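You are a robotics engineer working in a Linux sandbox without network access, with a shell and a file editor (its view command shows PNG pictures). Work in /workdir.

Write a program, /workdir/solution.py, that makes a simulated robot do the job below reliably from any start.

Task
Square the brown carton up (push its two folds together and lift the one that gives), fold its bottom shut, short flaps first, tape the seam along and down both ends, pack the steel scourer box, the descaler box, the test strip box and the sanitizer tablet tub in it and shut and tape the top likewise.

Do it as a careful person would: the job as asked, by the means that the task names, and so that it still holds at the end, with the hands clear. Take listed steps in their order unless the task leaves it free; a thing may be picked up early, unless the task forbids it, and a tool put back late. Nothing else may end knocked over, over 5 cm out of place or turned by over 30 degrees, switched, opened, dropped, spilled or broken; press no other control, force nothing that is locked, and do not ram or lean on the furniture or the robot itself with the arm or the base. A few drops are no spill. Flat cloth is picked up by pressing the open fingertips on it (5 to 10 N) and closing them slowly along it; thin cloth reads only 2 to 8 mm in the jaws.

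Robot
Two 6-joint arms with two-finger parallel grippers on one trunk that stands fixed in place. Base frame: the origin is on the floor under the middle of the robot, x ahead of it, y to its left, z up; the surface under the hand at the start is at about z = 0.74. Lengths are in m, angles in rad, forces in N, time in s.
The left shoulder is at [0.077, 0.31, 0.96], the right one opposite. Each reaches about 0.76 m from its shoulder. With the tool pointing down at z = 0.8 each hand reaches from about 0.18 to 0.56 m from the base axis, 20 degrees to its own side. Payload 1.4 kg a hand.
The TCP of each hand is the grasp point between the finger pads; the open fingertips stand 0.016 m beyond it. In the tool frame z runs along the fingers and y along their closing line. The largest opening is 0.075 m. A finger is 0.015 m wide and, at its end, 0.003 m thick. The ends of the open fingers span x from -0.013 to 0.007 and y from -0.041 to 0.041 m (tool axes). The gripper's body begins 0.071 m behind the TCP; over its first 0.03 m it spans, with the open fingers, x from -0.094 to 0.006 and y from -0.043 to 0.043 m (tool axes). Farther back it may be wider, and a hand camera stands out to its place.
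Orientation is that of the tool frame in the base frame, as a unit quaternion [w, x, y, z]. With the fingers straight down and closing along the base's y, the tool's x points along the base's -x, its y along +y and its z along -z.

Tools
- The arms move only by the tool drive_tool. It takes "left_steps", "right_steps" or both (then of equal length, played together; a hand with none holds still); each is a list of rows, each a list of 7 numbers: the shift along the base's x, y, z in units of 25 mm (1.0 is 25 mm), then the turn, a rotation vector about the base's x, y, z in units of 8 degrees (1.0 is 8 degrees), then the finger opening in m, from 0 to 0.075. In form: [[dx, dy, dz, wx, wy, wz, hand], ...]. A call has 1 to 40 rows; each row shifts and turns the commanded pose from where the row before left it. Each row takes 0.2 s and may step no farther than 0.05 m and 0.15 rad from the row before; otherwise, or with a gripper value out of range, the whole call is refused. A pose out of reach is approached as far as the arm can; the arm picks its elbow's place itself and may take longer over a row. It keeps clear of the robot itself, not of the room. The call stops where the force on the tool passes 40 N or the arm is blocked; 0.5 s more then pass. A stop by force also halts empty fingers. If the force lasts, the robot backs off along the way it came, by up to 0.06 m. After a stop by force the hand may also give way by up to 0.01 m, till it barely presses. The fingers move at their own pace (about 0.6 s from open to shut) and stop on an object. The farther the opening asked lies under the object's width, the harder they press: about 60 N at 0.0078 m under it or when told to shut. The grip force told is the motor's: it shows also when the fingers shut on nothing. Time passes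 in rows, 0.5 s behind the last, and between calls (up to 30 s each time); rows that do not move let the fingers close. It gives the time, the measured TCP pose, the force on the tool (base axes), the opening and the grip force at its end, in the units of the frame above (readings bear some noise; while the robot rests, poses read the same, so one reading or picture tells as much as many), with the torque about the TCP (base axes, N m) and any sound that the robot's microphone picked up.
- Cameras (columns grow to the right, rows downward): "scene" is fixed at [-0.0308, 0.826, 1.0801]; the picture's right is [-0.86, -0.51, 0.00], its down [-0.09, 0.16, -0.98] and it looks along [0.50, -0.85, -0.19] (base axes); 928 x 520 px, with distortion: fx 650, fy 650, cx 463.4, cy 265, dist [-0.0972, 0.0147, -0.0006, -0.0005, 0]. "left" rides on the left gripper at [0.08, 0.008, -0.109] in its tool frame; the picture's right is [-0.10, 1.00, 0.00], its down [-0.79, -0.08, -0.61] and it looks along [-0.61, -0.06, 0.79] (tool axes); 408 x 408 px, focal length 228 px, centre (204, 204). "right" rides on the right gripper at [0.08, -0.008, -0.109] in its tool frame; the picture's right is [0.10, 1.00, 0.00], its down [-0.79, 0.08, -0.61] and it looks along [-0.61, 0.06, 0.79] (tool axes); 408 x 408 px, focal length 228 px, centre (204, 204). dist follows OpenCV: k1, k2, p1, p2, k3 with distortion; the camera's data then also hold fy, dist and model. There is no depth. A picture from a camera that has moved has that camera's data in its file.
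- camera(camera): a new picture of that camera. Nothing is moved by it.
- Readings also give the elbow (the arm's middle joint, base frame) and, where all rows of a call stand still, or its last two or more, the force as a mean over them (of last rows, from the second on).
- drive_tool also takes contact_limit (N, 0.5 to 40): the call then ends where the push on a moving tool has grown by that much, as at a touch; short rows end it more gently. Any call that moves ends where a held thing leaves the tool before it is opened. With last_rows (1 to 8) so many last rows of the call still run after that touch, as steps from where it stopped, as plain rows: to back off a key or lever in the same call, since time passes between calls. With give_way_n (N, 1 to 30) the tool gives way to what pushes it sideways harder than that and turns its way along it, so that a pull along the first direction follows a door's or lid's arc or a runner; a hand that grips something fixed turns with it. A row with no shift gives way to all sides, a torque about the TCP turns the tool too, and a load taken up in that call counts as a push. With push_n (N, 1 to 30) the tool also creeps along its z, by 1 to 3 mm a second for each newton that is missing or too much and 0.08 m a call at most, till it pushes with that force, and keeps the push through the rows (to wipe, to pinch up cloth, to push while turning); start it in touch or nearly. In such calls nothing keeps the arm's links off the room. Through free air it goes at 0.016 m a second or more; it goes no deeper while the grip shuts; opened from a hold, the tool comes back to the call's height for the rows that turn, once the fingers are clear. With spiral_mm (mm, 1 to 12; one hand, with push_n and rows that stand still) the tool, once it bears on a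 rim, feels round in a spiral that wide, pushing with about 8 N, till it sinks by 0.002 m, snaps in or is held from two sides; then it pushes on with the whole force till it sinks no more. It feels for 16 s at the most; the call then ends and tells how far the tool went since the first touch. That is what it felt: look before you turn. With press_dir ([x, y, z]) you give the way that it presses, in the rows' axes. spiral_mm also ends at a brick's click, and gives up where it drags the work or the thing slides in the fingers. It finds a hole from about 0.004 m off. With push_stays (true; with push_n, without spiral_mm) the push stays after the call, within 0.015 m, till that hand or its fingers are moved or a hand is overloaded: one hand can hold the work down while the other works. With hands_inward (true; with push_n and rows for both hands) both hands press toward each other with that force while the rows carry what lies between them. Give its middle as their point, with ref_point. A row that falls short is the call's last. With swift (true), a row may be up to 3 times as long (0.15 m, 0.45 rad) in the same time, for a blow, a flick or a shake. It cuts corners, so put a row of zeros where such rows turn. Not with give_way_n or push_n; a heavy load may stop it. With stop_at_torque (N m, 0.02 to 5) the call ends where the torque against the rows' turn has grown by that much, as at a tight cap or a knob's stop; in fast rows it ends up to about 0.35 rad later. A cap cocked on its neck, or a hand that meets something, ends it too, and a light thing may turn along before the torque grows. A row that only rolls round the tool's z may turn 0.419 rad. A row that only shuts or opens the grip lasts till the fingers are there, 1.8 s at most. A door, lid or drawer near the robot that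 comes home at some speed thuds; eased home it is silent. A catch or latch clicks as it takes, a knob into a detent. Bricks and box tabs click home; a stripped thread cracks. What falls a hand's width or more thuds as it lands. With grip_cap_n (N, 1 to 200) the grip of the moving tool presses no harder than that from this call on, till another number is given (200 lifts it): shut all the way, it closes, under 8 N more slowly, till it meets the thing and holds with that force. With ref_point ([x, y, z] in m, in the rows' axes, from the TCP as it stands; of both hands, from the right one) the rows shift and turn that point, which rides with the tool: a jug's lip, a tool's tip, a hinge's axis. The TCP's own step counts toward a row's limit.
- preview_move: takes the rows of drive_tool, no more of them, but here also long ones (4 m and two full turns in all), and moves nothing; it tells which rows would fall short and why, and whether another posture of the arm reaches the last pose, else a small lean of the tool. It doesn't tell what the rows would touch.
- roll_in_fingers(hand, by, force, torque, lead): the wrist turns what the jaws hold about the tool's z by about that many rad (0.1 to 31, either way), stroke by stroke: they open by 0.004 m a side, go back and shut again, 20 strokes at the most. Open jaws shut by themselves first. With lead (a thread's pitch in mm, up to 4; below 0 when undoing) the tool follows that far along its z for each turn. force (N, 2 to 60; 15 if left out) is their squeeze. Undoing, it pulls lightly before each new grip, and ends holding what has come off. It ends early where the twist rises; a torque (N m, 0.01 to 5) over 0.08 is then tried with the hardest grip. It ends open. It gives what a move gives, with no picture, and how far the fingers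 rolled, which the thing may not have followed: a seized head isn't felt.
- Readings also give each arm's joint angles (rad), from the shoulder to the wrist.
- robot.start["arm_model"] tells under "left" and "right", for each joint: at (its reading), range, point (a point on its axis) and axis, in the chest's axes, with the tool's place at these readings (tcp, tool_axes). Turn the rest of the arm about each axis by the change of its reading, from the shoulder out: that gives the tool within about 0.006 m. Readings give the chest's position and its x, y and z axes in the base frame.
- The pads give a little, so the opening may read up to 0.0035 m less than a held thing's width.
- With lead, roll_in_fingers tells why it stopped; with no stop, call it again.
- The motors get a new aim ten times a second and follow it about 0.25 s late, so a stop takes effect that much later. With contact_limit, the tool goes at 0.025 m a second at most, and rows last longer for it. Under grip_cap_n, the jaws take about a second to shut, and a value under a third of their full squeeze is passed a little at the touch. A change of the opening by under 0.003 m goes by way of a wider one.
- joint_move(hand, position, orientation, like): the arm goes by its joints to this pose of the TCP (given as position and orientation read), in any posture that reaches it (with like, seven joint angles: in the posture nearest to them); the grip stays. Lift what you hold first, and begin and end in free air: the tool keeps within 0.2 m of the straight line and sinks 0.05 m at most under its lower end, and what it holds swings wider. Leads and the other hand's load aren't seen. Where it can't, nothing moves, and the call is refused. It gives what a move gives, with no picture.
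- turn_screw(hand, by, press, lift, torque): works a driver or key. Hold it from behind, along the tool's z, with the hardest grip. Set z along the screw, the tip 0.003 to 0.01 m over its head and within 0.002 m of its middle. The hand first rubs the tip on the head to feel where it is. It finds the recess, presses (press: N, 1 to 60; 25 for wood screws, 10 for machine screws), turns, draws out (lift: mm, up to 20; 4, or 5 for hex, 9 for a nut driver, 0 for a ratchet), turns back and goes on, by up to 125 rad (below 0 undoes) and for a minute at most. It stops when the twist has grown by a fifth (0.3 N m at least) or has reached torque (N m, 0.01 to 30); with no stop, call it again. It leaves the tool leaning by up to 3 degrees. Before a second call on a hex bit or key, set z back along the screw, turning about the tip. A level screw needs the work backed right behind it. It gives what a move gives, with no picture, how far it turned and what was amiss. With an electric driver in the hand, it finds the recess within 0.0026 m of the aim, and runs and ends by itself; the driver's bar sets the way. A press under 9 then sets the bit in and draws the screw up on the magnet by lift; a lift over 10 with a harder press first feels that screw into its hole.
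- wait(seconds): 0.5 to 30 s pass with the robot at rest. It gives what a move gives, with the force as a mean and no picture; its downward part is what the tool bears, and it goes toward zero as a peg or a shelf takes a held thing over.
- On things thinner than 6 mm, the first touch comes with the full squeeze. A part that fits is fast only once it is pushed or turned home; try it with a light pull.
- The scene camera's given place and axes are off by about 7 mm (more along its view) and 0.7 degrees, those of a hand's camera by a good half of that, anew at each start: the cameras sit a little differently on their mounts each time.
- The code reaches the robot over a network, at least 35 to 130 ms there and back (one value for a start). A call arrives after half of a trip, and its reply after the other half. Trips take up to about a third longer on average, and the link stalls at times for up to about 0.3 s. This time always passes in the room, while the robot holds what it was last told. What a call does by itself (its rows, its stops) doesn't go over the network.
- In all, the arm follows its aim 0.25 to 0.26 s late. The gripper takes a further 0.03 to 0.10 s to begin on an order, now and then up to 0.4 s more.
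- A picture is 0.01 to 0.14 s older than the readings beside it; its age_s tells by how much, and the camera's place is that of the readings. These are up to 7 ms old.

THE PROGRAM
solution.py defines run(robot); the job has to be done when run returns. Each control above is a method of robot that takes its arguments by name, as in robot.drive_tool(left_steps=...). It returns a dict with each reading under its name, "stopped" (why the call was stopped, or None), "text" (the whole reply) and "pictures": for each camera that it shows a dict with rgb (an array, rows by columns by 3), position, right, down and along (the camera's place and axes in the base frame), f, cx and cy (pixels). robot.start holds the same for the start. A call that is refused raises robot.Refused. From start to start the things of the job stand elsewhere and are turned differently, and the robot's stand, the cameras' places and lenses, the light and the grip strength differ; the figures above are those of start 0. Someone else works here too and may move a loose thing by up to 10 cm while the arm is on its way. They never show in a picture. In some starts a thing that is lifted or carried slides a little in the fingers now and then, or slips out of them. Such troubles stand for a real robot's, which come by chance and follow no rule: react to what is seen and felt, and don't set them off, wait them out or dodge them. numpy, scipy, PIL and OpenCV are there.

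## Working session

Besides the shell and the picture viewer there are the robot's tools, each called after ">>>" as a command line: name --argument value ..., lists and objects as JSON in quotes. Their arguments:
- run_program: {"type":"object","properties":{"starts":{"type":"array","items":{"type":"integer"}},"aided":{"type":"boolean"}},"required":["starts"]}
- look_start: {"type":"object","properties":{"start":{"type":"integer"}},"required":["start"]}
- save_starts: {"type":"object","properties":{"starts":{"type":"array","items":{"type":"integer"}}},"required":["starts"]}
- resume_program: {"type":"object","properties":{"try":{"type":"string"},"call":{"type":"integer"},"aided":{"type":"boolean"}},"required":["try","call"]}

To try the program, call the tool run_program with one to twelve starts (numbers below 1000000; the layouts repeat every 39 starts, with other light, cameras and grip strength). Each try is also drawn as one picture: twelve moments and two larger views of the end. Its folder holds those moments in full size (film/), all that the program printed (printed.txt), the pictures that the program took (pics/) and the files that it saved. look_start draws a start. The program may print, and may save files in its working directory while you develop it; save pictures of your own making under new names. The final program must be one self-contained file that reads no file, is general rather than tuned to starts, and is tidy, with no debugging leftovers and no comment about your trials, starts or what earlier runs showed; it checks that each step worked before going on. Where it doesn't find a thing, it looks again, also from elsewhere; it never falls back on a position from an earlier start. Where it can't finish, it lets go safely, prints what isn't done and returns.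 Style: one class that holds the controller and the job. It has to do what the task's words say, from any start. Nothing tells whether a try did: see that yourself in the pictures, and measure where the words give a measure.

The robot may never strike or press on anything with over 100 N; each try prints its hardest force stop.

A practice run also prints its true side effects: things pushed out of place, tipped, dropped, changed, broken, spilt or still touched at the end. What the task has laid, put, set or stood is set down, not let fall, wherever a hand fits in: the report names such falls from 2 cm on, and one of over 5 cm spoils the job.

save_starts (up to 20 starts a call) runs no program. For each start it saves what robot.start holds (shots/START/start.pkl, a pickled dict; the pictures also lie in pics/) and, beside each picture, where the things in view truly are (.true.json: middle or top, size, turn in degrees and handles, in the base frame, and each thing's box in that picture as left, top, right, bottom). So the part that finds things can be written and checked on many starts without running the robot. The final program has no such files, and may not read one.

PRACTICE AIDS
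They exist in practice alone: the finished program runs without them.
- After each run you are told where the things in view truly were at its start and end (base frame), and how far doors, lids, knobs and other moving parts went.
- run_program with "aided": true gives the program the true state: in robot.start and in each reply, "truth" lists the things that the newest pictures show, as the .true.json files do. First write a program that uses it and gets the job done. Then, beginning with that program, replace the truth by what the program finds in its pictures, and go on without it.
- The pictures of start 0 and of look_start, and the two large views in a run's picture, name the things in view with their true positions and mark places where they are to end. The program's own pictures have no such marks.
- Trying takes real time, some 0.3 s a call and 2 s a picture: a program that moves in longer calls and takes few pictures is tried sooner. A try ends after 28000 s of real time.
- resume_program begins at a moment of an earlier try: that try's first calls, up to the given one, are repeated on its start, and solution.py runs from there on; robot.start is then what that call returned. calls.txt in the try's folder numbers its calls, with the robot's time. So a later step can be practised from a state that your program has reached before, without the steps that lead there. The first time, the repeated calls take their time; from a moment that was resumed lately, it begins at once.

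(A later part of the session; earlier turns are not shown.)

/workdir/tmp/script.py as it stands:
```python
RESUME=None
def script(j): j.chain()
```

```bash
cd /workdir; ls; wc -l src/*.py; cat b.sh
```

```text
__pycache__
b.sh
crop.py
dev
dry.py
last.sh
mk.sh
mont.py
pics
r.sh
runs
shots
solution.py
src
src_old_0050
src_old_1820
src_old_1900
src_old_2215
start0
tmp
   521 src/a_head.py
   192 src/b_ctl.py
   101 src/b_plan.py
   246 src/c_see.py
   326 src/d_fold.py
   162 src/e_tape.py
   154 src/f_pack.py
   125 src/g_job.py
   134 src/z_dev.py
  1961 total
#!/bin/bash
# ./b.sh <<E (RESUME=..., def script(j)) E  -> solution.py
cat > tmp/script.py; cat src/[a-z]_*.py tmp/script.py > solution.py; python3 -m py_compile solution.py
```

```bash
cd /workdir; cat src/g_job.py; cat tmp/da.sh
```

```text
    # ------------------------------------------------------------------ the job

    def attempt(self, step, *arguments):
        """Run a step and tell whether it got through. If not, the hands are taken back."""
        try:
            step(*arguments)
            return True
        except (Failed, self.robot.Refused) as failure:
            print(f'Trouble: {failure}.')
            self.withdraw()
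            return False

    def insist(self, step, *arguments):
        if not any(self.attempt(step, *arguments) for _ in range(3)):
            raise Failed('a step has failed three times')

    def square(self):
        for _ in range(4):
            self.attempt(self.square_up)
            self.find_carton(*(dict(corner=rad(angle)) for angle in (2, 30, 55, 75, 88)))
            if self.carton['corner'] > rad(78):
                self.squared = True
                return
        raise Failed('the carton does not stay square')

    def roll_to(self, roll):
        for _ in range(7):
            before = self.carton['roll']
            lying = abs(np.cos(before)) < 0.5
            if abs(before - roll) < 0.1:
                return
            if lying and self.carton['corner'] < rad(75):
                self.square()
            turned = self.attempt(self.stand_up) if lying else self.attempt(self.carry_carton, True)
            self.find_carton(dict(roll=before), dict(roll=before - np.pi / 2))
            if not turned:
                self.centre_carton()
        raise Failed('the carton does not turn over')

    def centre_carton(self):
        """Slide the carton back if it has wandered off the work spot."""
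        off = self.carton_pose() - self.work_spot()
        if np.linalg.norm(off[:2]) > 0.035 or abs(off[2]) > rad(14):
            self.attempt(self.carry_carton, False)
            self.find_carton()

    def fold_flaps(self):
        end = upper_end(self.carton)
        for _ in range(6):
            if self.carton[end][::2].max() < rad(18):
                folded = self.attempt(self.fold_short_flaps, 158 if self.unpacked else 151)
                self.find_carton(*self.foldings([0], [10, 90]))
                if not folded:
                    continue
            self.centre_carton()
            self.attempt(self.fold_long_flaps)
            self.find_carton(*self.foldings([5, 28, 52], [90]))
            if self.carton[end][::2].min() > rad(40):
                return
        raise Failed('the flaps do not stay folded')

    def make_stick(self, step):
        """Run a taping step until the tape is there. A gun that sits askew in the fingers misses the seam: aim beside it, then take it anew."""
        for usual in (self.aside, 0):
            for self.aside in (usual, usual + 0.012, usual - 0.012):
                if self.attempt(step):
                    return
                self.find_tape()
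            self.insist(self.put_gun, self.gun_stand)
        raise Failed('the tape does not stick')

    def tape(self):
        """Tape the right half of the seam and the right end, turn the carton round and do the same again."""
        for half in range(2):
            self.centre_carton()
            self.aside = 0
            self.make_stick(self.tape_seam)
            self.make_stick(self.tape_end)
            if not half:
                self.turn_round()

    def pack(self):
        self.centre_carton()
        self.find_items(self.unpacked)
        for _ in range(20):
            if not self.unpacked:
                return
            self.park('left')
            if not self.attempt(self.pack_next):
                self.find_carton()
                self.find_packed()
                self.find_items(self.unpacked[:1])
        raise Failed(f'the {self.unpacked[0]} cannot be packed')

    def return_gun(self):
        for _ in range(3):
            self.insist(self.put_gun, self.gun_home)
            self.move(rows=2, right=dict(w=OPEN))
            self.find_gun(self.gun_home, [self.look('right')])
            if self.gun_is_at(self.gun_home, 0.025):
                return self.park(*SIDE)
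        raise Failed('the tape gun does not come to lie in its place')

    def stages(self):
        return [('finding the things', self.insist, self.survey), ('laying the tape gun ready', self.insist, self.stand_gun),
                ('squaring the carton up', self.square), ('turning its bottom up', self.roll_to, -np.pi),
                ('folding its bottom shut', self.fold_flaps), ('taping its bottom', self.tape),
                ('standing it upright', self.roll_to, -2 * np.pi), ('packing it', self.pack),
                ('folding its top shut', self.fold_flaps), ('taping its top', self.tape), ('putting the tape gun back', self.return_gun)]

    def work(self):
        """Do the job. Where it cannot be finished, put the gun back, take the hands away and tell what is left."""
        stages = self.stages()
        for k, (_, step, *arguments) in enumerate(stages):
            try:
                step(*arguments)
            except Exception as failure:
                print(f'Giving up: {failure}. Not done:', '; '.join(name for name, *_ in stages[k:]) + '.')
                self.attempt(self.withdraw)
                if self.gun_home is not None:
                    self.attempt(self.return_gun)
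                self.attempt(self.park, *SIDE)
                return
        print('The carton is packed, shut and taped.')
#!/bin/bash
# da.sh first last [layouts]
a=$1; b=$2; shift 2; L=(${@:-$(seq 0 38 | grep -v '^12$')}); n=${#L[@]}
(timeout 570 python3 tmp/dryall.py $a $b ${L[@]:0:$((n/2))} > tmp/d0.txt 2>&1 &  timeout 570 python3 tmp/dryall.py $a $b ${L[@]:$((n/2))} > tmp/d1.txt 2>&1; wait); cat tmp/d0.txt tmp/d1.txt | cut -c1-230
```

```bash
cd /workdir; cat src/b_ctl.py src/b_plan.py
```

```text
class CartonJob:
    """Controller of both arms, perception and the steps of the job."""

    def __init__(self, robot):
        self.robot = robot
        self.reply = robot.start
        self.errors = {h: np.zeros(15) for h in SIDE}
        self.first_joints = {h: self.read_joints(h) for h in SIDE}
        self.opening = {h: OPEN for h in SIDE}
        self.payload = {h: (0.0, np.zeros(3)) for h in SIDE}
        self.held = {h: np.zeros((0, 4)) for h in SIDE}
        self.obstacles = {'table': [block([0.5, 0, TABLE - 0.1], [3, 3, 0.2])], 'platform': PLATFORM}
        self.carton, self.items, self.unpacked, self.squared = {}, {}, list(ITEMS), False
        self.rips, self.notch_height, self.aside = 0, 0.013, 0
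        self.edge = self.gun = self.gun_home = self.gun_stand = self.grasp = None
        self.command, self.aim, self.lag, self.wrench = {}, {}, {}, {}
        for hand in SIDE:
            self.take_command(hand)

    # ------------------------------------------------------------------ arm control

    def read_joints(self, hand):
        q, s = self.reply[hand + '_joint angles'], -SIDE[hand]
        return np.array([s * q[0], q[1], q[3], q[4], -s * (q[5] - np.pi / 2), s * q[6]])

    def place(self, hand, joints, at=(0, 0, 0), errors=None):
        """Where the tool point `at` truly is at these motor angles, and the tool's orientation."""
        errors = self.errors[hand] if errors is None else errors
        p, R, _ = forward(hand, joints + errors[:6])
        return p + R @ at + errors[6:9], R

    def pose(self, hand, at=(0, 0, 0)):
        return self.place(hand, self.read_joints(hand), at)

    def aimed(self, hand, at=(0, 0, 0)):
        return self.place(hand, self.aim[hand], at)

    def take_command(self, hand):
        """Take the pose in which the hand stands as the robot's command."""
        w, x, y, z = self.reply[hand + '_orientation']
        self.command[hand] = np.array(self.reply[hand + '_position']), Rotation.from_quat([x, y, z, w]).as_matrix()
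        self.aim[hand] = self.read_joints(hand)
        self.lag[hand], self.wrench[hand] = np.zeros(6), np.zeros(6)

    def stay(self, hand):
        """After a move that was cut short, tell the robot anew to hold the hand where it is."""
        self.take_command(hand)
        with contextlib.suppress(self.robot.Refused):
            self.reply = self.robot.joint_move(hand=hand, position=self.reply[hand + '_position'], orientation=self.reply[hand + '_orientation'],
                                               like=self.reply[hand + '_joint angles'])

    def solve(self, hand, p, R, at=(0, 0, 0)):
        """Motor angles that put the tool point `at` at this pose, or just short of it, and their distance from the limits."""
        a = inverse(hand, np.asarray(p) - R @ at - self.errors[hand][6:9], R) - self.errors[hand][:6]
        a += np.clip(LOW[2] + 0.1 - a[2], 0, 0.5) * np.array([0, -0.5, 1, -0.5, 0, 0])
        return a, min((a - LOW).min(), (HIGH - a).min())

    def move(self, step=0.03, rows=1, **paths):
        """Drive one or both hands through waypoints, both in time with each other.

        A waypoint is a dict with any of p (place of the tool point `at`), R, w (opening) and F (force
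        to exert there), or with q for motor angles; what is left out stays as it is.
        """
        paths = {h: path if isinstance(path, list) else [path] for h, path in paths.items()}
        now = {h: (self.aim[h], self.opening[h], self.wrench[h]) for h in paths}
        samples = {h: [] for h in paths}
        for k in range(max(map(len, paths.values()))):
            legs = {h: self.leg(h, now[h], path[k] if k < len(path) else {}, step) for h, path in paths.items()}
            count = max(rows, *(n for n, _ in legs.values()))
            for h, (_, along) in legs.items():
                samples[h] += [along((i + 1) / count) for i in range(count)]
                now[h] = samples[h][-1]
        self.play(samples)

    def leg(self, hand, start, to, step):
        """The number of rows that one leg of a path needs, and its state as a function of progress."""
        a0, opening, wrench0 = start
        at = np.asarray(to.get('at', (0, 0, 0)), float)
        p0, R0 = self.place(hand, a0, at)
        p1, R1 = np.asarray(to.get('p', p0), float), to.get('R', R0)
        spin = turn_vector(R1 @ R0.T)
        wrench1 = wrench0
        if 'F' in to:
            wrench1 = np.r_[to['F'], np.cross(R1 @ at, to['F'])]
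        if 'q' in to:
            need = np.abs((to['q'] - a0) * [1.3, 1.3, 1.3, 1, 1, 0.8]).max() / min(0.1, 3 * step)
        else:
            need = max(np.linalg.norm(p1 - p0) / step, np.linalg.norm(spin) / min(0.1, 5 * step))

        def along(f):
            if 'q' in to:
                a = a0 + f * (to['q'] - a0)
            else:
                a, margin = self.solve(hand, p0 + f * (p1 - p0), turn(f * spin) @ R0, at)
                if margin < -0.03:
                    raise Failed(f'the {hand} arm cannot reach {np.round(p1, 3)}')
            return a, float(to.get('w', opening)), wrench0 + f * (wrench1 - wrench0)

        return int(np.ceil(need + np.linalg.norm(wrench1[:3] - wrench0[:3]) / 2.5 - 1e-6)), along

    def play(self, samples):
        """Send the samples as rows. The command leads by what friction, payload and pressing take."""
        rows = {h: [] for h in samples}
        for step in zip(*samples.values()):
            targets = {}
            for hand, (a, opening, wrench) in zip(samples, step):
                change = a - self.aim[hand]
                wanted = np.sign(change) * friction(a) - self.lag[hand]
                self.lag[hand] += np.clip(wanted, -3 * np.abs(change), 3 * np.abs(change))
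                self.aim[hand], self.opening[hand], self.wrench[hand] = a, opening, wrench
                weight, centre = self.payload[hand]
                torque = jacobian(hand, a, np.zeros(3)).T @ wrench + jacobian(hand, a, centre)[2] * weight
                lead = self.lag[hand] + torque / STIFFNESS
                lead /= max(1, np.linalg.norm(forward(hand, a + lead)[0] - forward(hand, a)[0]) / 0.085)
                p, R, _ = forward(hand, np.clip(a + lead, LOW + 0.01, HIGH - 0.01))
                targets[hand] = p - self.command[hand][0], turn_vector(R @ self.command[hand][1].T)
                self.command[hand] = p, R
            parts = int(max(max(np.linalg.norm(d) / 0.049, np.linalg.norm(t) / 0.148) for d, t in targets.values())) + 1
            for hand, (d, t) in targets.items():
                rows[hand] += [[*(d / parts / 0.025).tolist(), *(t / parts / rad(8)).tolist(), self.opening[hand]]] * parts
        for k in range(0, max(map(len, rows.values())), 40):
            self.reply = self.robot.drive_tool(**{h + '_steps': r[k:k + 40] for h, r in rows.items()})
            self.rips += len(re.findall(r'\brip\b', self.reply['text']))
            if self.reply['stopped'] or 'out of reach' in self.reply['text']:
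                why = self.reply['stopped'] or 'out of reach'
                for hand in SIDE:
                    self.stay(hand)
                raise Failed(f'a move was stopped ({why})')

    def settle(self, *hands, within=0.001, tries=5):
        """Take out what friction leaves of the position error of hands that touch nothing."""
        for _ in range(tries):
            off = [h for h in hands if np.linalg.norm(self.pose(h, TIP)[0] - self.aimed(h, TIP)[0]) > within]
            if not off:
                break
            for hand in off:
                error = self.aim[hand] - self.read_joints(hand)
                way = np.sign(error)
                lag = way * np.maximum(way * (self.lag[hand] + error), 0.75 * friction(self.aim[hand]))
                self.lag[hand] = np.where(np.abs(error) * LEVER > within / 2, np.clip(lag, -0.08, 0.08), self.lag[hand])
            self.move(**{hand: {} for hand in off})

    def follow(self, paths, first=0, last=None, step=0.015):
        self.move(step, **{hand: path[first:last] for hand, path in paths.items()})

    def persist(self, paths, k, step):
        """Go on to waypoint k, and take that up again if a jolt stops it."""
        for _ in range(2):
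            with contextlib.suppress(Failed):
                return self.follow(paths, k, k + 1, step)
        self.follow(paths, k, k + 1, step)

    def push(self, paths, first=0, last=None, within=0.005, most=4):
        """Follow waypoints against a resistance along their `way`, harder or softer where a hand trails or leads; tells whether they got through."""
        extra = dict.fromkeys(paths, 0.0)
        for ways in list(zip(*paths.values()))[first:last]:
            for _ in range(3):
                self.move(0.012, **{h: dict(to, F=to['F'] + extra[h] * to['way']) for h, to in zip(paths, ways)})
                behind = {h: (to['p'] - self.pose(h, to['at'])[0]) @ to['way'] for h, to in zip(paths, ways)}
                for hand, to in zip(paths, ways):
                    give = to['way'] @ jacobian(hand, self.aim[hand], to['at'])[:3]
                    extra[hand] = np.clip(extra[hand] + 0.7 * behind[hand] / (give / STIFFNESS @ give), -most / 2, most)
                if max(behind.values()) < within:
                    break
            if max(behind.values()) > 3 * within:
                return False
        return True

    def grips(self, hand):
        return self.reply[hand + '_width'] > self.opening[hand] + 0.0012

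    def unload(self, hand):
        self.payload[hand], self.held[hand] = (0.0, np.zeros(3)), np.zeros((0, 4))

    def withdraw(self):
        """Note what has slipped out, ease off, and raise the hands from whatever they touch."""
        for hand in SIDE:
            if not self.grips(hand):
                self.unload(hand)
        if self.grasp and 'gun' not in self.obstacles and not len(self.held['right']):
            point, R = self.grasp
            p, tool = self.pose('right', -R.T @ point)
            self.note_gun(np.r_[p[:2], np.arctan2(*(tool @ R[0])[1::-1])])
        with contextlib.suppress(Failed):
            self.move(**{hand: dict(F=np.zeros(3)) for hand in SIDE})
        for hand in SIDE:
            self.stay(hand)
            p, R = self.aimed(hand)
            if p[2] < TABLE + 0.24:
                a, margin = self.solve(hand, p + 0.09 * UP - 0.015 * R[:, 2], R)
                with contextlib.suppress(Failed):
                    self.move(0.015, **{hand: dict(q=a if margin > 0 else self.aim[hand] - [0, 0.22, 0, 0, 0, 0])})

    # ------------------------------------------------------------------ planning

    def slabs(self, *but):
        return np.array([s for name, slabs in self.obstacles.items() if name not in but for s in slabs])

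    def balls(self, hand, joints, openings):
        centres, radii, keep = arm_balls(hand, joints + self.errors[hand][:6], openings, self.held[hand])
        return centres + self.errors[hand][6:9], radii, keep

    def postures(self, hand, path):
        """The motor angles at each of these waypoints."""
        if 'q' in path[0]:
            return np.array([to['q'] for to in path])
        p = np.array([to['p'] - to['R'] @ to['at'] if 'at' in to else to['p'] for to in path])
        return inverse(hand, p - self.errors[hand][6:9], np.array([to['R'] for to in path])) - self.errors[hand][:6]

    def shortfalls(self, paths, fixed):
        """By how much these paths lack joint range and clearance: 0 is ample, from 1 on they cannot be run.

        The robot stops short of its platform and its own arms by its readings, so those gaps count without their errors.
        A waypoint's `avoid` holds blocks that stand there at that moment only, `spare` a gap for the fingertips too.
        """
        lacks, balls = {}, {}
        for hand in SIDE:
            path = paths.get(hand) or [dict(q=self.aim[hand])]
            a = self.postures(hand, path)
            centres, radii, keep = self.balls(hand, a, [to.get('w', self.opening[hand]) for to in path])
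            p, _, (shoulder, elbow, *_) = forward(hand, a)
            as_read = centres - (self.place(hand, a)[0] - p)[:, None]
            balls[hand] = centres, as_read, radii
            if hand not in paths:
                continue
            room, wanted = gaps(centres, fixed), np.maximum(keep, [[to.get('spare', -1)] for to in path])
            if 'avoid' in path[0]:
                blocks = [to.get('avoid', path[0]['avoid']) for to in path]
                room = np.minimum(room, gaps(centres, np.array([np.resize(b, (max(map(len, blocks)), 8, 3)) for b in blocks])))
            own = np.stack([shoulder + f * (elbow - shoulder) for f in np.linspace(0, 1, 7)] + [shoulder - 0.05 * UP, shoulder - 0.1 * UP], 1)
            lacks[hand, 'joints'] = np.c_[np.maximum(LOW + 0.16 - a, a + 0.16 - HIGH) / 0.15, (0.8 - a[:, 2]) / 0.4]
            lacks[hand, 'things'] = (wanted + radii - room) / np.maximum(wanted, 0.008)
            lacks[hand, 'platform'] = (0.027 + radii - gaps(as_read, PLATFORM)) / 0.015
            posts = np.r_[MAST, arm_base(other(hand)) + np.outer([-0.08, -0.04, 0, 0.04], UP)]
            lacks[hand, 'posts'] = (0.085 + radii - distances(as_read, posts).min(2)) / 0.022
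            lacks[hand, 'own arm'] = (0.09 - (distances(as_read, own).min(2) - radii)[:, :len(TOOL_BALLS)].min(1)) / 0.028
            lacks[hand, 'jumps'] = np.abs(np.diff(a, axis=0)) - (9 if 'apart' in path[0] else 1.2)
        (*left, left_radii), (*right, right_radii) = balls.values()
        lacks['other arm'] = (0.028 + left_radii - (np.minimum(*map(distances, left, right)) - right_radii).min(2)) / 0.026
        self.lacks = lacks
        return np.maximum(np.concatenate([lack.ravel() for lack in lacks.values()]), 0)

    def choose(self, plan, usual, spread, but=(), tries=6):
        """The parameters near the usual ones for which `plan` gives paths with ample room, and their worst shortfall."""
        fixed, usual, spread = self.slabs(*but), np.asarray(usual, float), np.asarray(spread, float)
        random, best = np.random.default_rng(0), None
        for k in range(tries):
            fit = least_squares(lambda x: np.r_[self.shortfalls(plan(*(usual + spread * x)), fixed), 0.3 * x],
                                random.uniform(-1.8, 1.8, len(usual)) * (k > 0), bounds=(-2, 2), max_nfev=25, ftol=0.003)
            best = fit if best is None or fit.cost < best.cost else best
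            worst = best.fun[:-len(usual)].max()
            if worst < 0.5:
                break
        return usual + spread * best.x, worst

    def planned(self, plan, usual, spread, but=()):
        x, worst = self.choose(plan, usual, spread, but)
        if worst > 1:
            raise Failed('there is no room for the arms')
        return plan(*x)

    def free_spot(self, size, usual, spread):
        """A pose near the usual one at which a footprint of this size is on the table, clear of other things and of the gun's own place."""
        things = self.slabs('table', 'carton')
        home = gun_slabs(*self.gun_home)
        rim = np.array([(a, b, 0) for a in np.linspace(-1, 1, 9) for b in np.linspace(-1, 1, 9) if 1 in (abs(a), abs(b))]) * [*size, 0] / 2

        def misfit(x):
            spot = usual + spread * x
            points = rim @ rz(spot[2]).T + [spot[0], spot[1], TABLE + 0.02]
            lacks = np.r_[(0.025 - gaps(points, things)) / 0.005, (self.edge + 0.11 - spot[0]) / 0.01, -gaps(points, home) / 0.015 * self.squared]
            return np.r_[np.maximum(lacks, 0), x]

        return usual + spread * least_squares(misfit, np.zeros(3)).x

    def approach(self, paths):
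        self.travel(**{hand: path[0] for hand, path in paths.items()})

    def travel(self, **goals):
        """Bring the hands through free air to these waypoints, round whatever stands between."""
        ends = {h: self.postures(h, [to])[0] for h, to in goals.items()}
        widths = {h: to.get('w', self.opening[h]) for h, to in goals.items()}

        def plan(*x):
            paths = {}
            for (hand, end), bends in zip(ends.items(), np.reshape(x, (-1, 2, 6))):
                f = np.linspace(0, 1, 13)[1:, None]
                way = self.aim[hand] + f * (end - self.aim[hand]) + np.sin(np.pi * f * [1, 2]) @ bends
                paths[hand] = [dict(q=q, w=np.interp(t, [0.3, 0.7], [self.opening[hand], widths[hand]]), spare=min(0.025, 0.15 * min(t, 1 - t)))
                               for q, t in zip(way, f[:, 0])]
            return paths

        self.move(step=0.04, **self.planned(plan, np.zeros(12 * len(goals)), np.full(12 * len(goals), 0.4)))
```

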